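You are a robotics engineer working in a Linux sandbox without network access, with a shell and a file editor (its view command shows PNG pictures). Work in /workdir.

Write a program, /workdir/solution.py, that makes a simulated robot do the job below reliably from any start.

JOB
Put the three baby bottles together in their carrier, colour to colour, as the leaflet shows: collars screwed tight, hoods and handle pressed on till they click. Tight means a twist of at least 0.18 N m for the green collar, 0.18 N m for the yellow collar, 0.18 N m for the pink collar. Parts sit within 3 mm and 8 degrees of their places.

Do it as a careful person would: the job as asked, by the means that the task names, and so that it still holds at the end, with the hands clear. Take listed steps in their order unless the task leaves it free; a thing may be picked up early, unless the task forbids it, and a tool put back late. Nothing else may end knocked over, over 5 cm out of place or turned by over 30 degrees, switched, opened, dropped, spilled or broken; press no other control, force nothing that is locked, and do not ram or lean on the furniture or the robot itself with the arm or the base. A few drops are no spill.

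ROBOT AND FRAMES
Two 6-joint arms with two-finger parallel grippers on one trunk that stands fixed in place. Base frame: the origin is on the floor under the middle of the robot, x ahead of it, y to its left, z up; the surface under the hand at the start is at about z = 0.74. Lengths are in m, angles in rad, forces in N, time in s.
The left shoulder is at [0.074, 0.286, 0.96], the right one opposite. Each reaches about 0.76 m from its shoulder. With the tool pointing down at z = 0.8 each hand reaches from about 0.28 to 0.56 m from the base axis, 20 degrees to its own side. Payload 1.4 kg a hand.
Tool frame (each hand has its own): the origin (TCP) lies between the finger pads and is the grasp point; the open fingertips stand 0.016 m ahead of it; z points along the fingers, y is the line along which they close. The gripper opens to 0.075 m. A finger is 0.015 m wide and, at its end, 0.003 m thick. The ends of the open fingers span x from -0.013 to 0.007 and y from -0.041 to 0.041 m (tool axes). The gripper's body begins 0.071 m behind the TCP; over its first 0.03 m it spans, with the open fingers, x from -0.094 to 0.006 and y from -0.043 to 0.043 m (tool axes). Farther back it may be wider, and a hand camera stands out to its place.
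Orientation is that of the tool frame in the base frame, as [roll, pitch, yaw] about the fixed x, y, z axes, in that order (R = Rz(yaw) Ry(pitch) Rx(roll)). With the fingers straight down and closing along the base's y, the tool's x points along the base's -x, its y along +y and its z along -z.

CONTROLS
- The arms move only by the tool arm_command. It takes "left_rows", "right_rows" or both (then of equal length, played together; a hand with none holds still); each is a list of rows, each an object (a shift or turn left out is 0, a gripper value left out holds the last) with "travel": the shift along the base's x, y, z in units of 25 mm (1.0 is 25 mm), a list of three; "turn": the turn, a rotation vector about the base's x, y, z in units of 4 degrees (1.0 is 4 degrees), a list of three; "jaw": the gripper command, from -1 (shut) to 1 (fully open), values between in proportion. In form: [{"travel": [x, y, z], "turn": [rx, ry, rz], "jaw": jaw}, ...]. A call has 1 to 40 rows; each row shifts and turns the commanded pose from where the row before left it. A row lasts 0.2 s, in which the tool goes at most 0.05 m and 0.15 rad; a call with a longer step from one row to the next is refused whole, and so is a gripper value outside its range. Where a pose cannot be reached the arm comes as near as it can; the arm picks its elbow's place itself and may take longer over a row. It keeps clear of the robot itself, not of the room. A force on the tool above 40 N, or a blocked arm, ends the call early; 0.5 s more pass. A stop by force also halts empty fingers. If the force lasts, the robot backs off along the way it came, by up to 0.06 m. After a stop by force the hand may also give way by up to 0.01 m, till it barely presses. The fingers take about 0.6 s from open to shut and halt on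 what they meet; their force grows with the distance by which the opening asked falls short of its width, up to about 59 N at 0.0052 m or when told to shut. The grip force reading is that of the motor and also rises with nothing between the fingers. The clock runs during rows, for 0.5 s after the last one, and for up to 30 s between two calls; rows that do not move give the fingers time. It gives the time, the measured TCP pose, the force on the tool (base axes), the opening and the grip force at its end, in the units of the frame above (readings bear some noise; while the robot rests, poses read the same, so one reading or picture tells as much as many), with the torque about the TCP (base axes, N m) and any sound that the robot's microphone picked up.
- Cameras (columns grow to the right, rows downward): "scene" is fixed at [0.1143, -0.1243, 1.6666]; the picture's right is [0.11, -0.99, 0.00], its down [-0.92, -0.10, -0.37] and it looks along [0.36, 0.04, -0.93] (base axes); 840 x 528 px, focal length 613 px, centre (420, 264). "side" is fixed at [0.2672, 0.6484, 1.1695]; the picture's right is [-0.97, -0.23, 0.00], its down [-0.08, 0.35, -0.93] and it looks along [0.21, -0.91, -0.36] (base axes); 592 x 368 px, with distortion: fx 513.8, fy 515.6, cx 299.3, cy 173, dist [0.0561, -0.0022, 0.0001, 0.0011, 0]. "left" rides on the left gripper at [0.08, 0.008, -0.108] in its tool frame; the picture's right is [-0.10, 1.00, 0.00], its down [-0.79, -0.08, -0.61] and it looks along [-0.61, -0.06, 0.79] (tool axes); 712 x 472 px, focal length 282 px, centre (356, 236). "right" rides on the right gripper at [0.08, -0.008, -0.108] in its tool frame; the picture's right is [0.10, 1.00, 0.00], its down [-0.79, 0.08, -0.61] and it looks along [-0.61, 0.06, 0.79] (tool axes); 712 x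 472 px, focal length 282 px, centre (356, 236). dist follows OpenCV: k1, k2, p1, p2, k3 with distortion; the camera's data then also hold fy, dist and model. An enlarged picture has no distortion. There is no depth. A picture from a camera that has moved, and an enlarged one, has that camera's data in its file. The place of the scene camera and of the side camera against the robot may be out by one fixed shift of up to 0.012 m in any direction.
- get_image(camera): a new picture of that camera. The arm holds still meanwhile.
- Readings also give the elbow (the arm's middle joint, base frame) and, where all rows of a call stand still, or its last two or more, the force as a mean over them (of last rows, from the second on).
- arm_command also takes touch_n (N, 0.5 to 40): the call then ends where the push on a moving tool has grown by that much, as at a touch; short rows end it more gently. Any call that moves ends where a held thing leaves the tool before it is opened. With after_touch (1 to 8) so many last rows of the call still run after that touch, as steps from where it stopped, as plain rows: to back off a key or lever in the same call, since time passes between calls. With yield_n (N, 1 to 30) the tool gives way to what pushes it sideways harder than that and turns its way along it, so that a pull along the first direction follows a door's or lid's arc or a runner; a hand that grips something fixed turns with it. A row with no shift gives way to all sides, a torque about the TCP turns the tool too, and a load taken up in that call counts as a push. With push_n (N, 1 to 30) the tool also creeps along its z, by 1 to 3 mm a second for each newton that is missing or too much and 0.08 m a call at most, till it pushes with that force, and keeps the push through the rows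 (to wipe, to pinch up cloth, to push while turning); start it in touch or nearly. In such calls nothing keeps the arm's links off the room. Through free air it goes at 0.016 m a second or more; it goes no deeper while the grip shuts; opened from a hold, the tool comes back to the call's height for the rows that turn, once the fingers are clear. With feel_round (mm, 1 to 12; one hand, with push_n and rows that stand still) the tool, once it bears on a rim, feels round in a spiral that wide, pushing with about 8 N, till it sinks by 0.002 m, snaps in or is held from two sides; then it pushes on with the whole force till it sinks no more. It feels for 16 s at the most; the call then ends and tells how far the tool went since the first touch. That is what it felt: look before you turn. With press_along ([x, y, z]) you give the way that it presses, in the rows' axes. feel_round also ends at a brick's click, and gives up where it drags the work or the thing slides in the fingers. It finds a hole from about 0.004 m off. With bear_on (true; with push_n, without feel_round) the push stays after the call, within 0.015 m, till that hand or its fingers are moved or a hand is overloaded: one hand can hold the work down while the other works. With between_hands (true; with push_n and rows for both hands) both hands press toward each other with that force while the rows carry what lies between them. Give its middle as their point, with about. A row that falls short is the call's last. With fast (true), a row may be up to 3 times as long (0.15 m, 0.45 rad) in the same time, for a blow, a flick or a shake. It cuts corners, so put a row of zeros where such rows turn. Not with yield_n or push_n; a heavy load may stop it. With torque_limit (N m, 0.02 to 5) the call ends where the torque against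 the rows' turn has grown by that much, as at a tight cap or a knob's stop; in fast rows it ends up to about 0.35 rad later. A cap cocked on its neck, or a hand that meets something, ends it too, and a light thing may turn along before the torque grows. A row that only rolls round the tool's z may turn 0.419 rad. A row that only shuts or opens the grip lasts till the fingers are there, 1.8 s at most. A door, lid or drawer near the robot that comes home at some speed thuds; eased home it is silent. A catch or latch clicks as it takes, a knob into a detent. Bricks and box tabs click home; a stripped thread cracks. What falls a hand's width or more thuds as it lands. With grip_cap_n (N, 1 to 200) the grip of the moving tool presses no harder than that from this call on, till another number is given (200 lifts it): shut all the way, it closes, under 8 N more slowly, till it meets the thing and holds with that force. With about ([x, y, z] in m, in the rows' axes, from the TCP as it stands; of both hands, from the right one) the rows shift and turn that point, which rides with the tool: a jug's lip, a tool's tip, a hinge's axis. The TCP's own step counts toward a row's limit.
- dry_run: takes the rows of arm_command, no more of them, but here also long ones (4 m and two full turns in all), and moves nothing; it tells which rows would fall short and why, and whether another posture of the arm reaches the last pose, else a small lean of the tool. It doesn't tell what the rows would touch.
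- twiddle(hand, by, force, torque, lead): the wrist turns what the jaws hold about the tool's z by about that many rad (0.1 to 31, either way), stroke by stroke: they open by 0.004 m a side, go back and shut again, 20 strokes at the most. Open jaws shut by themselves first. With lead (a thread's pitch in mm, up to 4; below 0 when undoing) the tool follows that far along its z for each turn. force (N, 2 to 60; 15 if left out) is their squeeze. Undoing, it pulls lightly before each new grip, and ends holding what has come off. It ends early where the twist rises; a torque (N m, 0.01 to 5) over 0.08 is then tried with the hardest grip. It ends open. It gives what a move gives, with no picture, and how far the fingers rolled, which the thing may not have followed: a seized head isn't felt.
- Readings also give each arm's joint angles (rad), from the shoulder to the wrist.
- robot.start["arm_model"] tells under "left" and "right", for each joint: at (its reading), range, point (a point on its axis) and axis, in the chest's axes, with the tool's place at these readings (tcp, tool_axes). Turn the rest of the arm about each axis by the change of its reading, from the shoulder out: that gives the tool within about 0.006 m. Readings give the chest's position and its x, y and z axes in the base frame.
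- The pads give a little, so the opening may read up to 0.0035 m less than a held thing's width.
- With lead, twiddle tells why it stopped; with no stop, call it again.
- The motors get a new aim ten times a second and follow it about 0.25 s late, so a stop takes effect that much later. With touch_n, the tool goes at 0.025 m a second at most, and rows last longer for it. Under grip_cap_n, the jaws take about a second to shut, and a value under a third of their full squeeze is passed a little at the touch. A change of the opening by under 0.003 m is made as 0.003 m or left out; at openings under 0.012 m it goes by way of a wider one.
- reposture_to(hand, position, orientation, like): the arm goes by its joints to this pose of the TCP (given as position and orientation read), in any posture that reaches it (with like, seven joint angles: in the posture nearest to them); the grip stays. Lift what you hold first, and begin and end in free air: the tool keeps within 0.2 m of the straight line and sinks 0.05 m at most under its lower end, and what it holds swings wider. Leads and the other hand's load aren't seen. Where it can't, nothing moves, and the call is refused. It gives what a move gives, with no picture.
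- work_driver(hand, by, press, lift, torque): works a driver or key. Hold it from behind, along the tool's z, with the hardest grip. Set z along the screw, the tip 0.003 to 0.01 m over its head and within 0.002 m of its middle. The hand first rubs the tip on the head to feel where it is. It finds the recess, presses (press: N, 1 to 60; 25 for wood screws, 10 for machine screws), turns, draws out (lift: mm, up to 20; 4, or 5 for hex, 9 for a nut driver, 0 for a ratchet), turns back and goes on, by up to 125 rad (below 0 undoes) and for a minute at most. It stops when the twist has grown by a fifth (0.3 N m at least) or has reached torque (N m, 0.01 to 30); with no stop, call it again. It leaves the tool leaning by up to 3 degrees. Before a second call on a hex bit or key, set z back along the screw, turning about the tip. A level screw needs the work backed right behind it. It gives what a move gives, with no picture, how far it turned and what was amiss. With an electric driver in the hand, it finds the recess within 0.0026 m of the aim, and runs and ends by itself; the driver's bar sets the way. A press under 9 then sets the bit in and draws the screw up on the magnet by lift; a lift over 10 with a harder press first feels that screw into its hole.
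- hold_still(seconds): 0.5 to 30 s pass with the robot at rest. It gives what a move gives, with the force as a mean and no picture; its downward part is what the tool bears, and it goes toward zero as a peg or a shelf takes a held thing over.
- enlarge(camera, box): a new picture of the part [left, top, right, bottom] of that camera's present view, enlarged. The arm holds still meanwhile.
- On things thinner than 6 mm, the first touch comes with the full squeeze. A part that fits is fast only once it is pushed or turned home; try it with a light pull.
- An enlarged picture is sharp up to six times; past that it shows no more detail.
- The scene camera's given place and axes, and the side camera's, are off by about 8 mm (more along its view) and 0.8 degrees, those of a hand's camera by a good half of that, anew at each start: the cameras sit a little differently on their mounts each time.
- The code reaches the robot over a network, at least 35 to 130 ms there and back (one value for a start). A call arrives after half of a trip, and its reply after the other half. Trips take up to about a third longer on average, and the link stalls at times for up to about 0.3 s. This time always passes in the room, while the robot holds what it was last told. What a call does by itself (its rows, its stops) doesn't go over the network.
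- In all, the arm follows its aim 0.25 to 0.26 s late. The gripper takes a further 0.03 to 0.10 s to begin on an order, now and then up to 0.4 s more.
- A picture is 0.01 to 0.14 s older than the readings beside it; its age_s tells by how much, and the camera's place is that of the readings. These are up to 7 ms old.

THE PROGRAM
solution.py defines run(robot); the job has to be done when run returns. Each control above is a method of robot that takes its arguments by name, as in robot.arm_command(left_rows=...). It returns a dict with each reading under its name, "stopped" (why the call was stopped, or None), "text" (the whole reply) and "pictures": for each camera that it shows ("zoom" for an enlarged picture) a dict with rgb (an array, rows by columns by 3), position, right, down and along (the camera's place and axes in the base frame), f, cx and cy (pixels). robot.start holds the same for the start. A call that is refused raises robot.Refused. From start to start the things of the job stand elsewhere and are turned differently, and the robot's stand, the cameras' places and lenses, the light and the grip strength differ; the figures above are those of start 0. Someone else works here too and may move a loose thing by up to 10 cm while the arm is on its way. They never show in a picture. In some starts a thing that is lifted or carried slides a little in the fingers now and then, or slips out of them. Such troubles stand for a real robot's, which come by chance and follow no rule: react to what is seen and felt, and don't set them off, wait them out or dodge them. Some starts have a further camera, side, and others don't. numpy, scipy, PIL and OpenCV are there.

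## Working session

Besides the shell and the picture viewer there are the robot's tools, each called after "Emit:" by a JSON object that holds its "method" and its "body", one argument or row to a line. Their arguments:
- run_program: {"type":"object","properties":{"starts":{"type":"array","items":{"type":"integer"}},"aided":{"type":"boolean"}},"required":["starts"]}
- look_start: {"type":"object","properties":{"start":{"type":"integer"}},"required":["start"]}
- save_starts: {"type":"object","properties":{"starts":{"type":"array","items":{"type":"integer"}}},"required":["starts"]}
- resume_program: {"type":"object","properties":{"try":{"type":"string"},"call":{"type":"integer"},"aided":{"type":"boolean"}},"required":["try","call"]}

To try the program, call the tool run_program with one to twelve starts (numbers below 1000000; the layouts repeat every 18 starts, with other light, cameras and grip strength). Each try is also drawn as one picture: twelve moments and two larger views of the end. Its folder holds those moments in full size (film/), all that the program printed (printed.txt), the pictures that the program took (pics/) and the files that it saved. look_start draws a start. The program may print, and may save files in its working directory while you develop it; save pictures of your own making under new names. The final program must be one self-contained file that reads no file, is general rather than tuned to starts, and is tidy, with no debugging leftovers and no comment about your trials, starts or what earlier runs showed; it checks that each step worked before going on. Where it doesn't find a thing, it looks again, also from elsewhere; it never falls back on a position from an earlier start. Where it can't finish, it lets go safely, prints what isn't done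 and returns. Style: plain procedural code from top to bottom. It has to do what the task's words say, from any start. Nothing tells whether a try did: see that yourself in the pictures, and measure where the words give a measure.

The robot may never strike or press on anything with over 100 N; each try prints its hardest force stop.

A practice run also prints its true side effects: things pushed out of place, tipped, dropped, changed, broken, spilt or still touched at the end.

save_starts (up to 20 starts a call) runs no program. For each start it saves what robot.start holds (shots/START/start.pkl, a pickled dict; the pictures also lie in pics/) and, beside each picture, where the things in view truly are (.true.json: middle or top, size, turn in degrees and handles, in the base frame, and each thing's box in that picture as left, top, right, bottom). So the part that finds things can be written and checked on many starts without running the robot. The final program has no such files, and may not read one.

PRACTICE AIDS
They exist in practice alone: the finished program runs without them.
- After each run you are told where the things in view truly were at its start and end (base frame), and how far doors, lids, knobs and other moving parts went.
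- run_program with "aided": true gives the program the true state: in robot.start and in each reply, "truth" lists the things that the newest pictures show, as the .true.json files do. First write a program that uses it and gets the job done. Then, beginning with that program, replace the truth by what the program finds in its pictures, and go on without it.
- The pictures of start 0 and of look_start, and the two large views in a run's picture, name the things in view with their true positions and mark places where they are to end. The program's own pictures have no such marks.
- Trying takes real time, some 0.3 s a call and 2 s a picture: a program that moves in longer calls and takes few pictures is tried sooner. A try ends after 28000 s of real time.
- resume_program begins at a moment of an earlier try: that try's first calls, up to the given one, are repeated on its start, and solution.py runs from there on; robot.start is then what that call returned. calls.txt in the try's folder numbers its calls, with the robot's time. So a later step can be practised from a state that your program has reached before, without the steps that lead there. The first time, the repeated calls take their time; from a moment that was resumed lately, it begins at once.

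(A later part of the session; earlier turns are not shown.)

```bash
cd /workdir; cat src/a_base.py src/b_shapes.py
```

```text
"""Assembles three baby bottles in their carrier with two arms and their cameras."""
import itertools

import cv2
import numpy as np
from scipy.linalg import expm
from scipy.spatial import ConvexHull, cKDTree
from scipy.spatial.transform import Rotation

MM = 0.001
DEG = np.pi / 180
TABLE = 0.74
UP = np.array([0.0, 0.0, 1.0])
HANDS = ('left', 'right')
SIDE = {'left': 1, 'right': -1}
OTHER = {'left': 'right', 'right': 'left'}

def dev(*a, **k): return job['dev'](*a, **k) if 'dev' in job else None  # DEV
job = {}  # the robot, its last reply, the parts and the running estimate of where everything is


# ---------------------------------------------------------------- geometry

def unit(v):
    return v / np.maximum(np.linalg.norm(v, axis=-1, keepdims=True), 1e-12)


def rot(vector):
    return Rotation.from_rotvec(vector).as_matrix()


def rotvec(R):
    return Rotation.from_matrix(R).as_rotvec()


def skew(v):
    return np.array([[0, -v[2], v[1]], [v[2], 0, -v[0]], [-v[1], v[0], 0]])


def pose(p, R=np.eye(3)):
    T = np.eye(4)
    T[:3, :3], T[:3, 3] = R, p
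    return T


def inverse(T):
    return pose(-T[:3, :3].T @ T[:3, 3], T[:3, :3].T)


def apply(T, points):
    return points @ T[:3, :3].T + T[:3, 3]


def spread(poses, points):
    """The points as each of many poses carries them."""
    return points @ poses[:, :3, :3].transpose(0, 2, 1) + poses[:, None, :3, 3]


def raised(T, height):
    return pose(UP * height) @ T


def level(angle):
    """The level direction with this heading."""
    return np.array([np.cos(angle), np.sin(angle), 0.0])


def turn_onto(a, b):
    """The shortest turn that takes the direction a to b."""
    axis = np.cross(a, b) + [1e-9, 0, 0]
    return rot(unit(axis) * np.arctan2(np.linalg.norm(axis), a @ b))


def turn_about(point, turn):
    R = rot(turn)
    return pose(point - R @ point, R)


def screw(twist):
    """The motion that a twist (shift, turn) makes."""
    M = np.zeros((4, 4))
    M[:3, :3], M[:3, 3] = skew(twist[3:]), twist[:3]
    return expm(M)


def adjoint(T):
    """Carries twists from the frame T to the frame that T is given in."""
    A = np.zeros((6, 6))
    A[:3, :3] = A[3:, 3:] = T[:3, :3]
    A[:3, 3:] = skew(T[:3, 3]) @ T[:3, :3]
    return A


def leaning(yaw, tilt):
    """Tool axes with the fingers leaning from straight down towards the heading yaw."""
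    return rot(UP * yaw) @ rot([0, -tilt, 0]) @ np.diag([-1.0, 1.0, -1.0])


def between(A, B, shares):
    """Poses on the straight way from A to B."""
    poses = np.tile(np.eye(4), (len(shares), 1, 1))
    poses[:, :3, 3] = A[:3, 3] + np.outer(shares, B[:3, 3] - A[:3, 3])
    poses[:, :3, :3] = rot(np.outer(shares, rotvec(B[:3, :3] @ A[:3, :3].T))) @ A[:3, :3]
    return poses


def line(A, B, shift, turn):
    """Poses from A (left out) to B in steps no longer than shift and turn."""
    size = max(np.linalg.norm(B[:3, 3] - A[:3, 3]) / shift, np.linalg.norm(rotvec(B[:3, :3] @ A[:3, :3].T)) / turn)
    count = int(size) + 1
    return between(A, B, np.arange(1, count + 1) / count)


# ---------------------------------------------------------------- the arms

UPPER_ARM, FOREARM, ELBOW_BEND = 0.264, 0.2522, 0.2402
JOINT_LOW = np.array([-2.5, -1.536, 0.24, -1.536, -1.536, -2.059])
JOINT_HIGH = np.array([2.5, 2.059, 3.054, 1.536, 1.536, 2.059])


def arm_base(hand):
    return np.array([0.06, 0.3 * SIDE[hand], 0.96])


def heading(hand, point):
    x, y = (point - arm_base(hand))[:2]
    return np.arctan2(y, x)


def posture(hand, T):
    """Joint places, axes and angles for one or many tool poses, and how much farther the arm could stretch."""
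    x, z, tcp = T[..., :3, 0], T[..., :3, 2], T[..., :3, 3]
    base = arm_base(hand) + 0 * tcp
    wrist = tcp - 0.1664 * z - 0.0438 * x
    out = unit((wrist - base) * [1, 1, 0])
    across = np.cross(UP, out)
    sideways = (z * across).sum(-1)
    ahead = unit(z - sideways[..., None] * across)
    under = np.cross(across, ahead)
    shoulder, knuckle = base + 0.02 * out, wrist - 0.074 * ahead
    span = knuckle - shoulder
    length = np.linalg.norm(span, axis=-1)
    bend = np.arccos(np.clip((length ** 2 - UPPER_ARM ** 2 - FOREARM ** 2) / (2 * UPPER_ARM * FOREARM), -1, 1))
    lean = np.arctan2((span * out).sum(-1), span[..., 2]) - np.arctan2(FOREARM * np.sin(bend), UPPER_ARM + FOREARM * np.cos(bend))
    elbow = shoulder + UPPER_ARM * (np.sin(lean)[..., None] * out + np.cos(lean)[..., None] * UP)
    pitch = np.arctan2(-ahead[..., 2], (ahead * out).sum(-1)) - (lean + bend + ELBOW_BEND - np.pi / 2)
    roll = np.arctan2((np.cross(under, x) * z).sum(-1), (under * x).sum(-1))
    angles = np.stack([np.arctan2(out[..., 1], out[..., 0]), lean, bend + ELBOW_BEND, pitch, np.arcsin(sideways), roll], -1)
    return {'hand': hand, 'points': np.stack([base, shoulder, elbow, knuckle, wrist, wrist], -2), 'angles': angles,
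            'stretch': UPPER_ARM + FOREARM - length, 'axes': np.stack([UP + 0 * tcp, across, across, across, -under, z], -2)}


def tool_at(hand, angles):
    """The tool pose for one or many sets of joint angles."""
    swing, lean, elbow, pitch, sideways, roll = np.moveaxis(angles, -1, 0)[..., None]
    out = np.cos(swing) * [1, 0, 0] + np.sin(swing) * [0, 1, 0]
    across = np.cos(swing) * [0, 1, 0] - np.sin(swing) * [1, 0, 0]
    upper, fore, ahead, under = (np.sin(slope) * out + np.cos(slope) * UP for slope in
                                 (lean, lean + elbow - ELBOW_BEND, lean + elbow + pitch, lean + elbow + pitch + np.pi / 2))
    z = np.cos(sideways) * ahead + np.sin(sideways) * across
    y = np.cos(sideways) * across - np.sin(sideways) * ahead
    x, y = np.cos(roll) * under + np.sin(roll) * y, np.cos(roll) * y - np.sin(roll) * under
    tcp = arm_base(hand) + 0.02 * out + UPPER_ARM * upper + FOREARM * fore + 0.074 * ahead + 0.1664 * z + 0.0438 * x
    T = np.zeros(angles.shape[:-1] + (4, 4))
    T[..., :3, :], T[..., 3, 3] = np.stack([x, y, z, tcp], -1), 1
    return T


def within_limits(hand, angles):
    return tool_at(hand, np.clip(angles, JOINT_LOW + 0.01, JOINT_HIGH - 0.01))


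def joint_twists(arm):
    return np.c_[np.cross(arm['points'], arm['axes']), arm['axes']]


def turned_by(arm, angles, T):
    """The tool pose T after each joint has turned on by the given angle."""
    before, after = tool_at(arm['hand'], np.array([arm['angles'], arm['angles'] + angles]))
    return after @ inverse(before) @ T


def gravity_load(arm):
    """Rough torque of the arm's own weight on each joint."""
    P, A = np.moveaxis(arm['points'], -2, 0), np.moveaxis(arm['axes'], -2, 0)
    masses = ((1.0, (P[1] + P[2]) / 2, 2), (1.0, (P[2] + P[3]) / 2, 3), (0.5, P[4], 4), (1.0, P[5] + 0.025 * A[5], 6))
    return sum((np.cross(centre - P, -9.8 * mass * UP) * A).sum(-1).T * (np.arange(6) < joints) for mass, centre, joints in masses)


def read_pose(hand):
    reply = job['reply']
    return pose(reply[hand + '_position'], Rotation.from_euler('xyz', reply[hand + '_orientation']).as_matrix())


def opening(hand):
    return job['reply'][hand + '_width']
from a_base import *
# ---------------------------------------------------------------- the parts' shapes

# (radius, height) in mm, from the middle of the underside round the outside to the top or to the rim of the bore
PROFILES = {
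    'bottle': [(0, 0), (21, 0), (23.3, 1.1), (24.1, 3.5), (24.1, 86.3), (23.2, 90.8), (21.2, 93.8), (18.6, 97.5), (17.6, 100),
               (17.6, 112), (14.1, 112)],
    'vent': [(0, 0), (13.1, 0), (13.8, 0.7), (13.8, 11), (17.3, 11), (17.3, 13), (8.3, 13), (8.3, 16.2), (7.5, 17), (3, 17)],
    'teat': [(0, 0), (17.2, 0), (17.2, 2.6), (11.8, 2.6), (11.8, 8.1), (10.6, 14.5), (4.9, 24.6), (4.9, 28), (5.5, 31),
             (4.8, 34), (0, 36)],
    'collar': [(0, 0), (22.2, 0), (22.2, 10), (19.8, 10), (19.8, 17.4), (19.2, 18), (12, 18)],
    'hood': [(0, 0), (22.4, 0), (22.5, 12.2), (16, 43), (0, 43)],
    'handle': [(0, 0), (15.1, 0), (15.1, 2), (9.4, 18.2), (7.1, 18.2), (7.1, 150), (15, 161), (15, 170), (11.5, 175), (0, 175)],
    'ring': [(0, 0), (27.6, 0), (27.6, 19.6), (27.2, 20), (26, 20)],
    'peg': [(0, 0), (5.6, 0), (5.6, 16.8), (4.4, 18), (0, 18)],
}
SOFT_WIDTHS = {'teat': 22.8 * MM, 'bottle': 48.2 * MM, 'hood': 44.9 * MM}   # these go oval in a grip
COLOURS = ('green', 'yellow', 'pink')
PLATE = 7 * MM
RING_AT = {colour: np.array([x * MM, -19.8 * MM, PLATE]) for colour, x in zip(COLOURS, (-76, 0, 76))}
PEG_AT = np.array([0, 35.2 * MM, PLATE])
ON_BOTTLE = {'vent': 101 * MM, 'teat': 114 * MM, 'collar': 108 * MM, 'hood': 112 * MM}   # where a part's foot comes to rest
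# hue in degrees and saturation, under white light
TINTS = {'green': (137, 0.52), 'yellow': (46.5, 0.75), 'pink': (335, 0.54), 'blue': (217, 0.63), 'amber': (37, 0.48),
         'pale green': (139, 0.28), 'pale yellow': (52, 0.48), 'pale pink': (333, 0.26)}


def make_shape(profile):
    points = np.array(profile, float) * MM
    steps = np.diff(points, axis=0)
    normals = unit(np.c_[steps[:, 1], -steps[:, 0]])
    if points[-1, 0] > 0:
        normals = np.r_[normals, [[-1.0, 0.0]]]
    heights = np.linspace(0, points[:, 1].max(), 400)
    radii = np.zeros_like(heights)
    for i in np.flatnonzero(steps[:, 1] > 0):
        span = (heights >= points[i, 1]) & (heights <= points[i + 1, 1])
        radii[span] = np.maximum(radii[span], np.interp(heights[span], points[i:i + 2, 1], points[i:i + 2, 0]))
    return {'points': points, 'normals': normals, 'heights': heights, 'radii': radii, 'height': heights[-1], 'radius': radii.max(),
            'bulk': np.maximum.accumulate(radii[::-1])[::-1]}


SHAPES = {kind: make_shape(profile) for kind, profile in PROFILES.items()}


def covers(shape, foot, axis, points, eye, margin, behind=False):
    """Which points the part hides from the eye or, with behind, which points have the part as their backdrop."""
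    ray = unit(eye - points) * (-1 if behind else 1)
    offset = points - foot
    z0, dz = offset @ axis, ray @ axis
    flat0, flat = offset - np.outer(z0, axis), ray - np.outer(dz, axis)
    a, b, c = np.maximum((flat * flat).sum(1), 1e-9), (flat0 * flat).sum(1), (flat0 * flat0).sum(1)
    root = np.sqrt(np.maximum(b * b - a * (c - (shape['radius'] + max(margin, 0)) ** 2), 0))
    dz = np.where(abs(dz) < 1e-6, 1e-6, dz)
    ends = np.sort([-z0 / dz, (shape['height'] - z0) / dz], axis=0)
    enter = np.maximum(np.maximum((-b - root) / a, ends[0]), 0.5 * MM)
    leave = np.minimum(np.minimum((-b + root) / a, ends[1]), np.inf if behind else np.linalg.norm(eye - points, axis=1))
    hit = np.zeros(len(points), bool)
    k = np.flatnonzero(leave > enter)
    if len(k):
        t = enter[k, None] + (leave - enter)[k, None] * np.linspace(0.01, 0.99, 40)
        radius = np.sqrt(np.maximum(a[k, None] * t * t + 2 * b[k, None] * t + c[k, None], 0))
        hit[k] = (radius < np.interp(z0[k, None] + t * dz[k, None], shape['heights'], shape['radii']) + margin).any(1)
    return hit


def outline(shape, foot, axis, eye, gap):
    """Points on the outline that the eye sees, the way along it, the way out of the part, and which lie on the bore."""
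    rise = (eye - foot) @ axis
    near = eye - foot - rise * axis + 1e-7
    distance, near = np.linalg.norm(near), unit(near)
    side = np.cross(axis, near)
    P, N = shape['points'], shape['normals']
    rows = []
    for i in range(1, len(N)):
        if N[i - 1, 0] * N[i, 1] <= N[i - 1, 1] * N[i, 0]:
            continue
        (r, z), bore = P[i], i == len(P) - 1
        angle = np.linspace(0, 2 * np.pi, max(12, int(2 * np.pi * r / gap)), endpoint=False)
        below, above = (n[0] * (distance * np.cos(angle) - r) + n[1] * (rise - z) > 0 for n in N[i - 1:i + 1])
        angle = angle[below if bore else below != above]
        out = np.outer(np.cos(angle), near) + np.outer(np.sin(angle), side)
        n = N[i - 1] + N[i]
        rows.append(np.c_[foot + z * axis + r * out, np.cross(axis, out), -out if bore else n[0] * out + n[1] * axis, 0 * angle + bore])
    for i in range(len(P) - 1):
        if abs(N[i, 0]) < 1e-6:
            continue
        cosine = (N[i, 0] * P[i, 0] - N[i, 1] * (rise - P[i, 1])) / (N[i, 0] * distance)
        step = P[i + 1] - P[i]
        count = int(np.linalg.norm(step) / gap + 0.5)
        if abs(cosine) >= 1 or not count:
            continue
        spots = P[i] + np.outer((np.arange(count) + 0.5) / count, step)
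        for sign in (-1, 1):
            out = cosine * near + sign * np.sqrt(1 - cosine ** 2) * side
            ways = np.r_[unit(step[0] * out + step[1] * axis), N[i, 0] * out + N[i, 1] * axis, 0]
            rows.append(np.c_[foot + spots @ np.array([out, axis]), np.tile(ways, (count, 1))])
    rows = np.concatenate(rows)
    points, outward, bore = rows[:, :3], unit(rows[:, 6:9]), rows[:, 9] > 0
    keep = ~covers(shape, foot, axis, points, eye, -0.2 * MM)
    keep &= bore | ~covers(shape, foot, axis, points + 0.6 * MM * outward, eye, -0.2 * MM, behind=True)
    return {'points': points[keep], 'along': rows[keep, 3:6], 'outward': outward[keep], 'bore': bore[keep]}


def only(edge, keep):
    return {name: values[keep] for name, values in edge.items()}


# ---------------------------------------------------------------- pictures

def project(view, points):
    """Pixel places and depths of points."""
    local = (points - view['T'][:3, 3]) @ view['T'][:3, :3]
    return view['centre'] + view['f'] * local[..., :2] / np.maximum(local[..., 2:], MM), local[..., 2]


def in_picture(view, pixels, depth, border=2):
    size = np.array(view['rgb'].shape[1::-1])
    return (depth > 0.02) & ((pixels > border) & (pixels < size - 1 - border)).all(-1)


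def ramp(values, low, high):
    return np.clip((values - low) / (high - low), 0, 1)


def likeness(rgb, tint, palest=0.5):
    """How well each pixel fits a tint, from 0 to 1."""
    hsv = cv2.cvtColor(np.ascontiguousarray(rgb, np.float32), cv2.COLOR_RGB2HSV)
    hue, saturation, value = hsv[..., 0], hsv[..., 1], hsv[..., 2]
    if tint == 'black':
        return ramp(value, 0.4, 0.3)
    if tint == 'white':
        return ramp(saturation, 0.2, 0.1) * ramp(value, 0.25, 0.4)
    middle, usual = TINTS[tint]
    off = (hue - middle) * np.float32(DEG)
    along, across = saturation * np.cos(off) / usual, saturation * abs(np.sin(off))
    return ramp(along, palest, palest + 0.22) * ramp(along, 1.75, 1.4) * ramp(across, 0.11, 0.055) * ramp(value, 0.08, 0.16)


def white_of(rgb):
    """The colour that white things have in a picture of the table."""
    rgb = rgb[::4, ::4].astype(np.float32) / 255
    hsv = cv2.cvtColor(rgb, cv2.COLOR_RGB2HSV)
    usable = (hsv[..., 1] < 0.35) & (hsv[..., 2] < 0.98)
    bright = rgb[usable & (hsv[..., 2] >= np.percentile(hsv[..., 2][usable], 65))]
    return np.median(bright / bright.mean(1, keepdims=True), axis=0)


def sample(image, pixels):
    """The image's values at pixel places of any shape."""
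    flat = pixels.reshape(len(pixels), -1, 2).astype(np.float32)
    values = cv2.remap(image, flat[..., 0], flat[..., 1], cv2.INTER_LINEAR, borderMode=cv2.BORDER_REPLICATE)
    return values.reshape(pixels.shape[:-1] + image.shape[2:])


def edge_normals(view, edge):
    """Pixel places of outline points and the way out of the part in the picture."""
    pixels = project(view, edge['points'])[0]
    normals = unit(project(view, edge['points'] + 1e-4 * edge['along'])[0] - pixels)[:, ::-1] * [1, -1]
    outward = project(view, edge['points'] + 1e-4 * edge['outward'])[0] - pixels
    return pixels, normals * np.where((outward * normals).sum(1) < 0, -1, 1)[:, None]


def match_edges(view, edge, colour, reach):
    """Seeks the part's border within reach pixels of each outline point: where it lies along the normal, and how surely."""
    pixels, normals = edge_normals(view, edge)
    steps = np.arange(-int(reach) - 4, int(reach) + 5.0)
    strips = (pixels[:, None, None] + steps[:, None, None] * normals[:, None, None]
              + np.array([-1.0, 0, 1])[:, None] * (normals[:, ::-1] * [1, -1])[:, None, None])
    rgb = sample(view['rgb'], strips).mean(2)
    like = likeness(rgb, colour)
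    change = np.linalg.norm(rgb[:, 2:] - rgb[:, :-2], axis=2)
    middle, offsets = change[:, 3:-3], steps[4:-4]
    inside, outside = np.maximum(like[:, 2:-6], like[:, 1:-7]), np.minimum(like[:, 6:-2], like[:, 7:-1])
    inside = np.maximum(inside, 0.5 * likeness(rgb, colour, 0.1)[:, :-8])   # glare washes the tint out near the border
    inside = np.maximum(inside, 0.4 * ramp(rgb[:, 1:-7].max(2), 0.25, 0.15))      # and in deep shade it can't be told
    score = ((middle >= change[:, 2:-4]) & (middle > change[:, 4:-2])) * np.minimum(middle / 0.09, 1) * (0.25 + inside)
    score *= np.where(edge['bore'][:, None], 1, 1 - 0.7 * outside) * (0.7 + 0.3 * np.minimum(middle / 0.4, 1))
    score *= np.exp(-0.5 * (offsets / (0.8 * reach)) ** 2)
    rows, best = np.arange(len(pixels)), score.argmax(1)
    a, b, c = change[rows, best + 2], change[rows, best + 3], change[rows, best + 4]
    found = offsets[best] + np.clip(0.5 * (a - c) / np.minimum(a - 2 * b + c, -1e-6), -0.5, 0.5)
    sure = score[rows, best]
    return {'points': edge['points'], 'normals': normals, 'goal': (pixels * normals).sum(1) + found,
            'weight': (sure > 0.15) * np.minimum(1.5 * sure, 1)}


def misfit(view, points, match):
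    """By how many pixels each point misses its border, and how a twist of the part changes that."""
    pixels, depth = project(view, points)
    normals = match['normals']
    slope = np.c_[normals * view['f'], -((pixels - view['centre']) * normals).sum(1)] / depth[:, None] @ view['T'][:3, :3].T
    return match['goal'] - (pixels * normals).sum(1), np.c_[slope, np.cross(points, slope)]
```

```bash
cd /workdir; cat src/c_estimate.py src/d_motion.py
```

```text
from b_shapes import *
# ---------------------------------------------------------------- the running estimate
# One Kalman filter holds the errors of both arms, of the cameras' mounts and of every part's pose.

JITTER = np.array([4, 3, 3, 4, 4, 4]) * 1e-3
ARM_ERRORS = np.r_[0.015, 0.012, 0.015, 0.08, 0.035, 0.09,   # joint offsets
                   0, 0.001, 0.002, 0.006, 0.012, 0,         # sag for each N m of load
                   JITTER,                                   # play, which changes as a joint moves
                   0.03, 0.006, 0.006, 0.008, 0.01, 0]       # place and lean of the arm's base
USUAL_SAG = np.array([0, 0, 0, 0.011, 0.025, 0])
MOUNT_ERRORS = {'scene': [0.008, 0.008, 0.014, 0.012, 0.012, 0.012], 'left': [0.004, 0.004, 0.006, 0.005, 0.005, 0.005]}
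MOUNT_ERRORS['right'] = MOUNT_ERRORS['left']

# a finger in mm: tool x, distance from its inner face, tool z
FINGER_OUTSIDE = np.array([(6.5, 0, 16.5), (6.5, 2.7, 16.5), (6.5, 7.5, -10.4), (6.5, 20.8, -42)]) * MM
FINGER_INSIDE = np.array([(-4.6, 0, 16), (-13, 0, 8), (-26, 0.5, -8), (-40, 1.9, -20)]) * MM
# its cross-sections: tool z, x of the back edge, thickness
FINGER_SLICES = np.array([(16.5, -5, 2.7), (8, -13, 4.3), (-10.4, -29, 7.5), (-48, -80, 23.5), (-62, -94, 23.5)]) * MM


def new_slot(sigmas):
    """Adds unknowns to the estimate and gives their place in it."""
    size, count = len(job['x']), len(sigmas)
    job['x'], job['P'] = np.pad(job['x'], (0, count)), np.pad(job['P'], (0, count))
    job['P'][size:, size:] = np.diag(np.square(sigmas))
    return slice(size, size + count)


def camera_pose(picture):
    axes = np.array([picture['right'], picture['down'], picture['along']]).T
    return pose(picture['position'], Rotation.from_matrix(axes).as_matrix())


def start_estimate():
    job.update(x=np.zeros(0), P=np.zeros((0, 0)), parts=[], mount={})
    job['arm slot'] = {hand: new_slot(ARM_ERRORS) for hand in HANDS}
    job['mount slot'] = {camera: new_slot(sigmas) for camera, sigmas in MOUNT_ERRORS.items()}
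    for hand in HANDS:
        job['x'][job['arm slot'][hand]][6:12] = USUAL_SAG
        ahead = pose(arm_base(hand) + [0.33, 0, -0.06], leaning(0, 0))   # here the errors all but cancel at the fingertips
        T, J = hand_frame(hand, ahead)
        measure((adjoint(pose(-T[:3, 3])) @ J)[:3], (ahead - T)[:3, 3], [0.003] * 3)
    for camera in MOUNT_ERRORS:
        picture = job['robot'].get_image(camera=camera)['pictures'][camera]
        carrier = read_pose(camera) if camera in HANDS else np.eye(4)
        job['mount'][camera] = {'T': inverse(carrier) @ camera_pose(picture), 'f': picture['f'], 'white': white_of(picture['rgb']),
                                'centre': np.array([picture['cx'], picture['cy']]), 'size': np.array(picture['rgb'].shape[1::-1])}


def hand_frame(hand, reading=None):
    """The true tool pose for a reading, and how it depends on the unknowns. With no hand, the base frame."""
    J = np.zeros((6, len(job['x'])))
    if hand not in HANDS:
        return np.eye(4), J
    reading = read_pose(hand) if reading is None else reading
    arm, slot = posture(hand, reading), job['arm slot'][hand]
    joints = np.c_[np.eye(6), np.diag(gravity_load(arm)), np.eye(6)]
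    base = adjoint(pose(arm_base(hand)))
    errors = job['x'][slot]
    J[:, slot] = np.c_[joint_twists(arm).T @ joints, base]
    return screw(base @ errors[18:]) @ turned_by(arm, joints @ errors[:18], reading), J


def tool_pose(hand):
    return hand_frame(hand)[0]


def joints_for(hand, poses):
    """What the joints read when the tool truly has one or many poses, and how far that is from the arm's limits."""
    errors = job['x'][job['arm slot'][hand]]
    arm = true = posture(hand, inverse(screw(adjoint(pose(arm_base(hand))) @ errors[18:])) @ poses)
    for _ in range(2):
        angles = true['angles'] - errors[:6] - errors[6:12] * gravity_load(arm) - errors[12:18]
        arm = posture(hand, tool_at(hand, angles))
    return angles, np.minimum(0.15 * np.minimum(angles - JOINT_LOW - 0.03, JOINT_HIGH - angles - 0.03).min(-1), true['stretch'])


def reading_for(hand, T):
    return within_limits(hand, joints_for(hand, T)[0])


def reach_slack(hand, poses):
    return joints_for(hand, poses)[1]


def all_frames():
    return {holder: hand_frame(holder) for holder in HANDS + (None,)}


def riding(frame, local, slot):
    """Pose and dependence on the unknowns of something that rides on a frame."""
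    T, J = frame[0] @ local @ screw(job['x'][slot]), frame[1].copy()
    J[:, slot] += adjoint(T)
    return T, J


def part_frame(part, frames=None):
    return riding(frames[part['holder']] if frames else hand_frame(part['holder']), part['local'], part['slot'])


def part_pose(part):
    return part_frame(part)[0]


def camera_frame(camera, frames=None):
    frame = frames[camera if camera in HANDS else None] if frames else hand_frame(camera)
    return riding(frame, job['mount'][camera]['T'], job['mount slot'][camera])


def add_part(kind, colour, T, sigmas, holder=None):
    """A new part; its pieces are (shape, colour, foot in the part's frame)."""
    if kind == 'carrier':
        pieces = [('ring', tint, foot) for tint, foot in RING_AT.items()] + [('peg', 'white', PEG_AT)]
    else:
        pieces = [(kind, 'pale ' + colour if kind in ('bottle', 'hood') else colour, np.zeros(3))] if kind in SHAPES else []
    return {'slot': new_slot(sigmas), 'kind': kind, 'colour': colour, 'name': f'{colour} {kind}', 'pieces': pieces,
            'holder': holder, 'local': T, 'loose': True, 'seen': 0, 'fit': 0.0, 'guesses': [], 'balks': []}


def loosen(part, sigmas, pivot=np.zeros(3)):
    """Allows for the part having shifted along its own axes, and turned about them round a pivot."""
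    change = adjoint(pose(pivot)) * sigmas
    job['P'][part['slot'], part['slot']] += change @ change.T


def put_at(part, T, sigmas):
    """Forgets what was known of a part's pose and takes it to be at T."""
    slot = part['slot']
    job['x'][slot] = job['P'][slot] = job['P'][:, slot] = 0
    part.update(holder=None, local=T)
    loosen(part, sigmas)


def pass_to(part, holder):
    """From now on the part rides on this hand or, with None, stays where it is."""
    T, J = part_frame(part)
    carrier, carrier_J = hand_frame(holder)
    change = np.eye(len(job['x']))
    change[part['slot']] = adjoint(inverse(T)) @ (J - carrier_J)
    job['P'] = change @ job['P'] @ change.T
    job['x'][part['slot']] = 0
    part.update(holder=holder, local=inverse(carrier) @ T)


def measure(J, miss, sigmas):
    """Takes in that J times the unknowns' errors equals miss."""
    gain = np.linalg.solve(J @ job['P'] @ J.T + np.diag(np.square(sigmas)), J @ job['P']).T
    job['x'] = job['x'] + gain @ miss
    job['P'] = job['P'] - gain @ J @ job['P']
    job['P'] = (job['P'] + job['P'].T) / 2


def stands_at(part, height):
    """Takes in that a part stands upright with its foot at this height."""
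    T, J = part_frame(part)
    measure((adjoint(pose(-T[:3, 3])) @ J)[2:5], np.r_[height - T[2, 3], np.cross(T[:3, 2], UP)[:2]], [0.2 * MM, 0.002, 0.002])


def joints_moved(hand, angles):
    """Forgets the play of each joint as far as it has turned."""
    kept = np.exp(-np.sqrt(abs(angles) / 0.3))
    index = job['arm slot'][hand].start + 12 + np.arange(6)
    job['x'][index] *= kept
    job['P'][index] *= kept[:, None]
    job['P'][:, index] *= kept
    job['P'][index, index] += JITTER ** 2 * (1 - kept ** 2)


# ---------------------------------------------------------------- fitting the estimate to a picture

def slab_corners(i):
    return np.array([(x, y, z) for z, back, thick in FINGER_SLICES[i:i + 2] for x in (back, 6.5 * MM) for y in (0, thick)])


FINGER_HULLS = [ConvexHull(slab_corners(i)).equations for i in range(len(FINGER_SLICES) - 1)]
PALM_HULL = ConvexHull([(x, y, z) for x in (-0.094, 0.009) for y in (-0.048, 0.048) for z in (-0.056, -0.1)]).equations


def hull_covers(hull, points, eye):
    at_eye, at_point = hull[:, :3] @ eye + hull[:, 3] - 0.6 * MM, points @ hull[:, :3].T + hull[:, 3] - 0.6 * MM
    crossing = at_eye / np.where(abs(at_eye - at_point) < 1e-9, 1e-9, at_eye - at_point)
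    enter = np.where(at_eye > 0, np.where(at_point > 0, 2, crossing), 0).max(1)
    return enter < np.where((at_eye <= 0) & (at_point > 0), crossing, 1).min(1)


def hands_cover(frames, points, eye):
    """Which points the grippers hide from the eye."""
    hidden = np.zeros(len(points), bool)
    for hand in HANDS:
        local = apply(inverse(frames[hand][0]), np.r_[[eye], points])
        hidden |= hull_covers(PALM_HULL, local[1:], local[0])
        for sign in (-1, 1):
            finger = local * [1, sign, 1] - [0, opening(hand) / 2, 0]
            for hull in FINGER_HULLS:
                hidden |= hull_covers(hull, finger[1:], finger[0])
    return hidden


def finger_outline(hand):
    rows = []
    for sign in (-1, 1):
        for corners, outward, counts in ((FINGER_OUTSIDE, [0, sign, 1], (3, 14, 16)), (FINGER_INSIDE, [-0.3, -sign, 0], (4, 8, 6))):
            corners = (corners + [0, opening(hand) / 2, 0]) * [1, sign, 1]
            for start, end, count in zip(corners, corners[1:], counts):
                points = np.linspace(start, end, count + 2)[1:-1]
                rows.append(np.c_[points, np.tile(np.r_[unit(end - start), outward], (count, 1))])
    rows = np.concatenate(rows)
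    return {'points': rows[:, :3], 'along': rows[:, 3:6], 'outward': rows[:, 6:], 'bore': np.zeros(len(rows), bool)}


def moved(edge, T):
    return dict(edge, points=apply(T, edge['points']), along=edge['along'] @ T[:3, :3].T, outward=edge['outward'] @ T[:3, :3].T)


def solids(frames):
    """Every piece of every part as (part, shape, colour, foot, axis)."""
    found = []
    for part in job['parts']:
        T = part_frame(part, frames)[0]
        found += [(part, SHAPES[shape], colour, apply(T, foot), T[:3, 2]) for shape, colour, foot in part['pieces']]
    return found


def visible_edges(view, part, frames, pieces, border=2):
    """The outlines of a part's pieces that the camera should see, as (colour, outline in the part's frame)."""
    if part['kind'] == 'fingers':
        return [('black', finger_outline(part['holder']))]
    T, eye = part_frame(part, frames)[0], view['T'][:3, 3]
    edges = []
    for name, colour, foot in part['pieces']:
        shape, foot, axis = SHAPES[name], apply(T, foot), T[:3, 2]
        middle = foot + axis * shape['height'] / 2
        pixel, depth = project(view, middle)
        size = np.hypot(shape['radius'], shape['height'] / 2)
        if not in_picture(view, pixel, depth, border - 1.5 * view['f'] * size / max(depth, 0.02)):
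            continue
        edge = outline(shape, foot, axis, eye, max(0.8 * MM, 3 * depth / view['f']))
        if part['holder'] and name in SOFT_WIDTHS and len(part['pieces']) == 1:
            across = frames[part['holder']][0][:3, 1]
            squash = max(0, 1 - (opening(part['holder']) + 0.7 * MM) / SOFT_WIDTHS[name])
            for way, change in ((across, -squash), (np.cross(axis, across), 0.6 * squash)):
                edge['points'] += change * np.outer((edge['points'] - foot) @ way, way)
        edge = only(edge, in_picture(view, *project(view, edge['points']), border))
        for _, other, _, other_foot, other_axis in pieces:
            off = other_foot + other_axis * other['height'] / 2 - middle
            close = np.linalg.norm(np.cross(off, unit(eye - middle))) < size + np.hypot(other['radius'], other['height'] / 2)
            if close and len(edge['points']) and not (other is shape and np.allclose(other_foot, foot)):
                edge = only(edge, ~covers(other, other_foot, other_axis, edge['points'], eye, 0.2 * MM))
        edge = only(edge, ~hands_cover(frames, edge['points'], eye))
        if len(edge['points']) >= 4:
            edges.append((colour, moved(edge, inverse(T))))
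    return edges


def colour_map(view, colour):
    if colour not in view:
        view[colour] = likeness(view['rgb'], colour)
    return view[colour]


def rough_fit(view, parts):
    """Shifts the parts' outlines over the picture, as far as their places are in doubt, till they cover their colours."""
    frames = all_frames()
    view['T'], camera_J = camera_frame(view['camera'], frames)
    pieces = solids(frames)
    edges = [visible_edges(view, part, frames, pieces, -20) for part in parts]
    shown = [(part, edge) for part, edge in zip(parts, edges) if edge]
    for group in [[pair for pair in shown if pair[0]['holder'] is None]] + [[pair] for pair in shown]:
        outlines, slopes = [], []
        for part, edge in group:
            T, J = part_frame(part, frames)
            outlines += [(colour, moved(each, T)) for colour, each in edge]
            middle = outlines[-1][1]['points'].mean(0)
            slopes.append(misfit(view, np.array([middle, middle]), {'normals': np.eye(2), 'goal': 0})[1] @ (J - camera_J))
        if not group:
            continue
        slope = np.mean(slopes, axis=0)
        doubt = slope @ job['P'] @ slope.T
        radius = min(3.5 * np.sqrt(np.linalg.eigvalsh(doubt)[1]), 150)
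        if radius < 10:
            continue
        grid = np.linspace(-radius, radius, 31)
        shifts, depth = np.stack(np.meshgrid(grid, grid), -1).reshape(-1, 2), max(2, radius / 15)
        score, count = np.zeros(len(shifts)), 0
        for colour, edge in outlines:
            pixels, normals = (values[::2, None] for values in edge_normals(view, edge))
            inside, outside = (sample(colour_map(view, colour), pixels + sign * depth * normals + shifts) for sign in (-1, 1))
            score, count = score + (inside * (1 - outside)).sum(0), count + len(pixels)
        score = score / count - 0.012 * (shifts @ np.linalg.inv(doubt + 4 * np.eye(2)) * shifts).sum(1)
        if score.max() > 0.25 and count >= 10:
            measure(slope, shifts[score.argmax()], [1 + depth] * 2)
            frames = all_frames()
            view['T'], camera_J = camera_frame(view['camera'], frames)


def model_error(view, T):
    """How far one picture can mislead about a part's pose, as a twist's covariance."""
    ray = T[:3, 3] - view['T'][:3, 3]
    distance, ray = np.linalg.norm(ray), unit(ray)
    error = np.diag([(0.1 * MM + 0.15 * distance / view['f']) ** 2] * 3 + [0.004 ** 2] * 3)
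    error[:3, :3] += np.outer(ray, ray) * (0.005 * distance) ** 2
    A = adjoint(pose(T[:3, 3]))
    return A @ error @ A.T


def fine_fit(view, parts, x0, reaches):
    """Draws the outlines onto the picture's edges. Gives the new covariance and notes how well each part fits."""
    P, count = job['P'], len(parts)
    blocks = [slice(6 * i, 6 * i + 6) for i in range(count)]
    slack = np.zeros(6 * count)
    frames = all_frames()
    view['T'], camera_J = camera_frame(view['camera'], frames)
    for number, reach in enumerate(reaches):
        if number % 2 == 0:
            pieces = solids(frames)
            edges = [visible_edges(view, part, frames, pieces) for part in parts]
        matches = []
        for part, block, edge in zip(parts, blocks, edges):
            T = screw(slack[block]) @ part_frame(part, frames)[0]
            matches.append([dict(match_edges(view, moved(each, T), colour, reach), points=each['points']) for colour, each in edge])
        for spread in reach * np.array([0.5, 0.3, 0.2]):
            M, H, S = np.zeros((6 * count, len(x0))), np.zeros((6 * count, 6 * count)), np.zeros((6 * count, 6 * count))
            pull = np.zeros(6 * count)
            for part, block, found in zip(parts, blocks, matches):
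                T, J = part_frame(part, frames)
                M[block], S[block, block] = J - camera_J, model_error(view, T)
                tolerance = 1 + 0.2 * MM * view['f'] / np.linalg.norm(T[:3, 3] - view['T'][:3, 3])
                scale = max(spread, 0.6 * tolerance)
                part['seen'] = good = 0
                for match in found:
                    miss, slope = misfit(view, apply(screw(slack[block]) @ T, match['points']), match)
                    weight = match['weight'] / (1 + (miss / scale) ** 2) ** 2 / (2 * scale) ** 2
                    H[block, block] += slope.T @ (slope * weight[:, None])
                    pull[block] += slope.T @ (weight * miss)
                    part['seen'] += len(miss)
                    good += ((abs(miss) < tolerance) & (match['weight'] > 0.3)).sum()
                part['fit'] = good / max(part['seen'], 1)
            system = np.eye(6 * count) + H @ (M @ P @ M.T + S)
            share = np.linalg.solve(system, pull + H @ (M @ (job['x'] - x0) + slack))
            job['x'], slack = x0 + P @ M.T @ share, S @ share
            frames = all_frames()
            view['T'], camera_J = camera_frame(view['camera'], frames)
    P = P - P @ M.T @ np.linalg.solve(system, H @ M @ P)
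    return (P + P.T) / 2


def observe(view, parts, reaches=None):
    """Updates the estimate from a picture; parts that don't fit it are left out. With reaches, only near by, in pixels."""
    x0, P0 = job['x'].copy(), job['P']
    for part in parts:
        part.update(seen=0, fit=0.0)
    if reaches is None:
        rough_fit(view, parts)
        reaches = (16, 10, 6, 4, 3)
    job['P'] = P0
    frames = all_frames()
    pieces, view['T'] = solids(frames), camera_frame(view['camera'], frames)[0]
    parts = [part for part in parts if visible_edges(view, part, frames, pieces)]
    while parts:
        P = fine_fit(view, parts, x0, reaches)
        fitting = [part for part in parts if part['fit'] > 0.5 and part['seen'] >= 12]
        if len(fitting) == len(parts):
            job['P'] = P
            return
        parts, reaches = fitting, (4,)
    job['x'] = x0


def refit(view, part, sigmas, pivot):
    """Seeks a part that may have shifted, and tipped about a pivot, starting from many leans. Keeps a clearly better fit."""
    best = (part['fit'], part['seen'], job['x'], job['P'].copy())
    least = max(part['fit'] + 0.1, 0.6)
    loosen(part, sigmas, pivot)
    x0, P0 = job['x'], job['P']
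    leans = [(1, angle) for angle in range(0, 360, 90)] + [(2, angle) for angle in range(0, 360, 45)] if sigmas[3] > 0.05 else []
    for size, angle in [(0, 0)] + leans:
        job['x'] = x0.copy()
        job['x'][part['slot']] += adjoint(pose(pivot))[:, 3:] @ (size * sigmas[3] * level(angle * DEG))
        rough_fit(view, [part])
        job['P'] = P0
        P = fine_fit(view, [part], x0, (24, 16, 10, 6, 4, 3))
        if part['fit'] > max(best[0], least) and part['seen'] >= 30:
            best = (part['fit'], part['seen'], job['x'], P)
        if best[0] > 0.85:
            break
    part['fit'], part['seen'], job['x'], job['P'] = best


def take_picture(camera, box=None):
    """A picture, or an enlarged part of it."""
    if box is None:
        picture = job['robot'].get_image(camera=camera)['pictures'][camera]
    else:
        picture = job['robot'].enlarge(camera=camera, box=np.ravel(box).tolist())['pictures']['zoom']
    white = job['mount'][camera]['white']
    return {'camera': camera, 'T': camera_frame(camera)[0], 'f': picture['f'], 'centre': np.array([picture['cx'], picture['cy']]) - 0.5,
            'rgb': np.minimum(picture['rgb'] / (255 * white), 1 / white.max()).astype(np.float32)}


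def close_up(camera, middle, reach):
    """A picture that shows all within reach of a point, as large as it can."""
    mount = job['mount'][camera]
    pixel, depth = project(dict(mount, T=camera_frame(camera)[0]), middle)
    half = mount['size'] / 2 * np.clip(2 * mount['f'] * reach / max(depth, 0.02) / mount['size'][1], 1 / 6, 1)
    centre = np.clip(pixel, half, mount['size'] - half)
    return take_picture(camera, [centre - half, centre + half])


def sharp_picture(camera):
    """The camera's whole view, put together from four enlarged quarters."""
    width, height = job['mount'][camera]['size'] / 2
    tiles = [[take_picture(camera, [x, y, x + width, y + height]) for x in (0, width)] for y in (0, height)]
    return dict(tiles[0][0], rgb=np.vstack([np.hstack([tile['rgb'] for tile in row]) for row in tiles]))
from c_estimate import *
# ---------------------------------------------------------------- moving a hand

STIFFNESS = np.array([80.0, 80, 80, 10, 10, 10])       # N m for each radian that a joint trails its command
STICTION = np.array([3, 13, 8, 8, 7, 6]) * 1e-3        # how far it trails before it moves


def trail(hand):
    """By how much each joint trails its command."""
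    return posture(hand, job['aim'][hand])['angles'] - posture(hand, read_pose(hand))['angles']


def set_trail(hand, angles):
    """The arm doesn't tell its command; from now on it is taken to lie this far from the joints' readings."""
    job['aim'][hand] = tool_at(hand, posture(hand, read_pose(hand))['angles'] + angles)


def take_reply(reply):
    """Keeps the estimate and the commanded poses in step with what a call has done."""
    before = {hand: posture(hand, read_pose(hand))['angles'] for hand in HANDS}
    job['reply'] = reply
    for hand in HANDS:
        joints_moved(hand, posture(hand, read_pose(hand))['angles'] - before[hand])
    job['clicks'] += any(sound in str(reply.get('heard')) for sound in ('click', 'snap'))
    if reply['stopped'] or 'heard' in reply or 'short' in reply['text']: dev('REPLY', reply['stopped'], reply.get('heard'), [l[:150] for l in reply['text'].splitlines() if 'short' in l])  # DEV
    if reply['stopped']:
        job['aim'] = {hand: read_pose(hand) for hand in HANDS}
        job['bearing'] = {hand: np.zeros(6) for hand in HANDS}
    return reply['stopped']


def rows_through(hand, aims):
    """Rows that take the command through these poses, in the whole steps that the arm counts in."""
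    rows = []
    for aim in aims:
        for goal in line(job['aim'][hand], aim, 0.0495, 0.148):
            T = job['aim'][hand]
            shift, turn = np.round(goal[:3, 3] - T[:3, 3], 4), np.round(rotvec(goal[:3, :3] @ T[:3, :3].T), 3)
            job['aim'][hand] = pose(T[:3, 3] + shift, rot(turn) @ T[:3, :3])
            rows.append({'travel': (shift / 0.025).tolist(), 'turn': (turn / (4 * DEG)).tolist()})
    return rows


def command(hand, aims, jaw=None, **options):
    """Sends the hand's command through these poses. Gives why it was stopped, or None."""
    rows = rows_through(hand, aims)
    if jaw is not None:
        rows[0]['jaw'] = jaw
    for first in range(0, len(rows), 40):
        if take_reply(job['robot'].arm_command(**{hand + '_rows': rows[first:first + 40]}, **options)):
            break
    return job['reply']['stopped']


def move(hand, goals, step=0.03, push=None, **options):
    """Goes through true tool poses in straight lines, leading each joint by as much as it will trail.
    With push, a twist's counterpart (force, torque about the origin), the hand bears on what it meets."""
    path = [read_pose(hand)]
    for goal in goals:
        path += list(line(path[-1], reading_for(hand, goal), step, min(0.135, 4 * step)))
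    arms = [posture(hand, T) for T in path]
    lead = np.clip(trail(hand) - job['bearing'][hand], -STICTION, STICTION)
    aims = []
    for before, arm in zip(arms, arms[1:]):
        turn = arm['angles'] - before['angles']
        lead = np.clip(lead + np.sign(turn) * np.maximum(abs(turn) - 0.0008, 0) * STICTION / 0.004, -STICTION, STICTION)
        bearing = np.zeros(6) if push is None else joint_twists(arm) @ push / STIFFNESS
        aims.append(within_limits(hand, arm['angles'] + lead + bearing))
    job['bearing'][hand] = bearing
    stopped = command(hand, aims, **options)
    if push is None:
        set_trail(hand, np.clip(trail(hand), -STICTION, STICTION))
    return stopped


def pressing(point, force, torque=0.0):
    """A push straight down through a point, with a torque about the upright."""
    return np.r_[-force * UP, np.cross(point, -force * UP) + torque * UP]


def press(hand, point, force):
    """Bears straight down through a point that the hand touches, for a moment, and lets up again. True if that made a click."""
    aim, arm, clicks = job['aim'][hand], posture(hand, read_pose(hand)), job['clicks']
    give = 1 / STIFFNESS + job['x'][job['arm slot'][hand]][6:12]
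    bearing = np.outer([0.25, 0.5, 0.75, 1, 1, 0.75, 0.5, 0.25, 0], give * (joint_twists(arm) @ pressing(point, force)))
    if command(hand, within_limits(hand, arm['angles'] + bearing + np.clip(trail(hand) + bearing, -STICTION, STICTION))):
        command(hand, [aim])
    dev('  press', force, (read_pose(hand) - tool_at(hand, arm['angles']))[:3, 3] * 1e3, job['clicks'] - clicks, arm['angles'])  # DEV
    return job['clicks'] > clicks


def distance_to(hand, goal):
    return np.linalg.norm((goal - tool_pose(hand))[:3, 3] * [1, 1, 0.7])


def turn_to(hand, goal):
    return np.linalg.norm(rotvec(goal[:3, :3] @ tool_pose(hand)[:3, :3].T))


def settle(hand, goal, tolerance, tries=3):
    """Corrects the tool's place in free air till it is within tolerance of the goal."""
    for _ in range(tries):
        if distance_to(hand, goal) > tolerance or turn_to(hand, goal) > 0.02:
            move(hand, [goal], 0.01)


def jaw_for(width):
    return float(np.clip(width / 0.0375 - 1, -1, 1))


def set_jaws(hand, width, **options):
    return command(hand, [job['aim'][hand]], jaw_for(width), **options)


def start_job(robot):
    job.update(robot=robot, reply=robot.start, clicks=0)
    job['aim'] = {hand: read_pose(hand) for hand in HANDS}
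    job['bearing'] = {hand: np.zeros(6) for hand in HANDS}
    start_estimate()


def creep(hand, goal):
    """Comes down onto the goal with the four big joints all sliding, which is how they stop most evenly."""
    arm = posture(hand, read_pose(hand))
    way = np.sign(posture(hand, raised(read_pose(hand), 0.01))['angles'] - arm['angles'])
    back = np.r_[1, way[1:4], 0, 0] * [0.006, 0.018, 0.02, 0.02, 0, 0]
    want = posture(hand, reading_for(hand, goal))['angles']  # DEV
    move(hand, [turned_by(arm, back, goal), turned_by(arm, back / 3, goal), turned_by(arm, back / 6, goal), goal], 0.003)
    dev('  creep', hand, np.round(want, 2).tolist(), 'miss', np.round((posture(hand, read_pose(hand))['angles'] - want) * 1e3, 1).tolist(), 'trail', np.round(trail(hand) * 1e3, 1).tolist(), quiet=True)  # DEV
    set_trail(hand, trail(hand) - 0.4 * abs(np.sign(back)) * (trail(hand) + np.sign(back) * STICTION))


def home_in(hand, goal, point):
    """Brings a point of the tool to where it lies at the goal, with nudges of the joints that move most finely."""
    creeps = 0
    for _ in range(9):
        T = tool_pose(hand)
        miss = apply(goal, point) - apply(T, point)
        aside = np.linalg.norm(miss[:2])
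        dev('  home', miss * 1e3, quiet=True)  # DEV
        far = abs(miss[2]) > 0.0016 or aside > 0.0028 or turn_to(hand, goal) > 0.045
        if far and creeps < 4:
            creep(hand, raised(goal, 0.0008))
            creeps += 1
        elif not far and aside > 0.0004:
            arm = posture(hand, read_pose(hand))
            slopes = np.cross(arm['axes'], apply(T, point) - arm['points'])[:, :2]
            joints = [0 if abs(miss[:2] @ unit(slopes[0])) > 0.0009 else 5, 3]
            turn = np.zeros(6)
            turn[joints] = np.clip(0.8 * np.linalg.lstsq(slopes[joints].T, miss[:2])[0], -0.015, 0.015)
            command(hand, [within_limits(hand, posture(hand, job['aim'][hand])['angles'] + turn)])
        else:
            return
```

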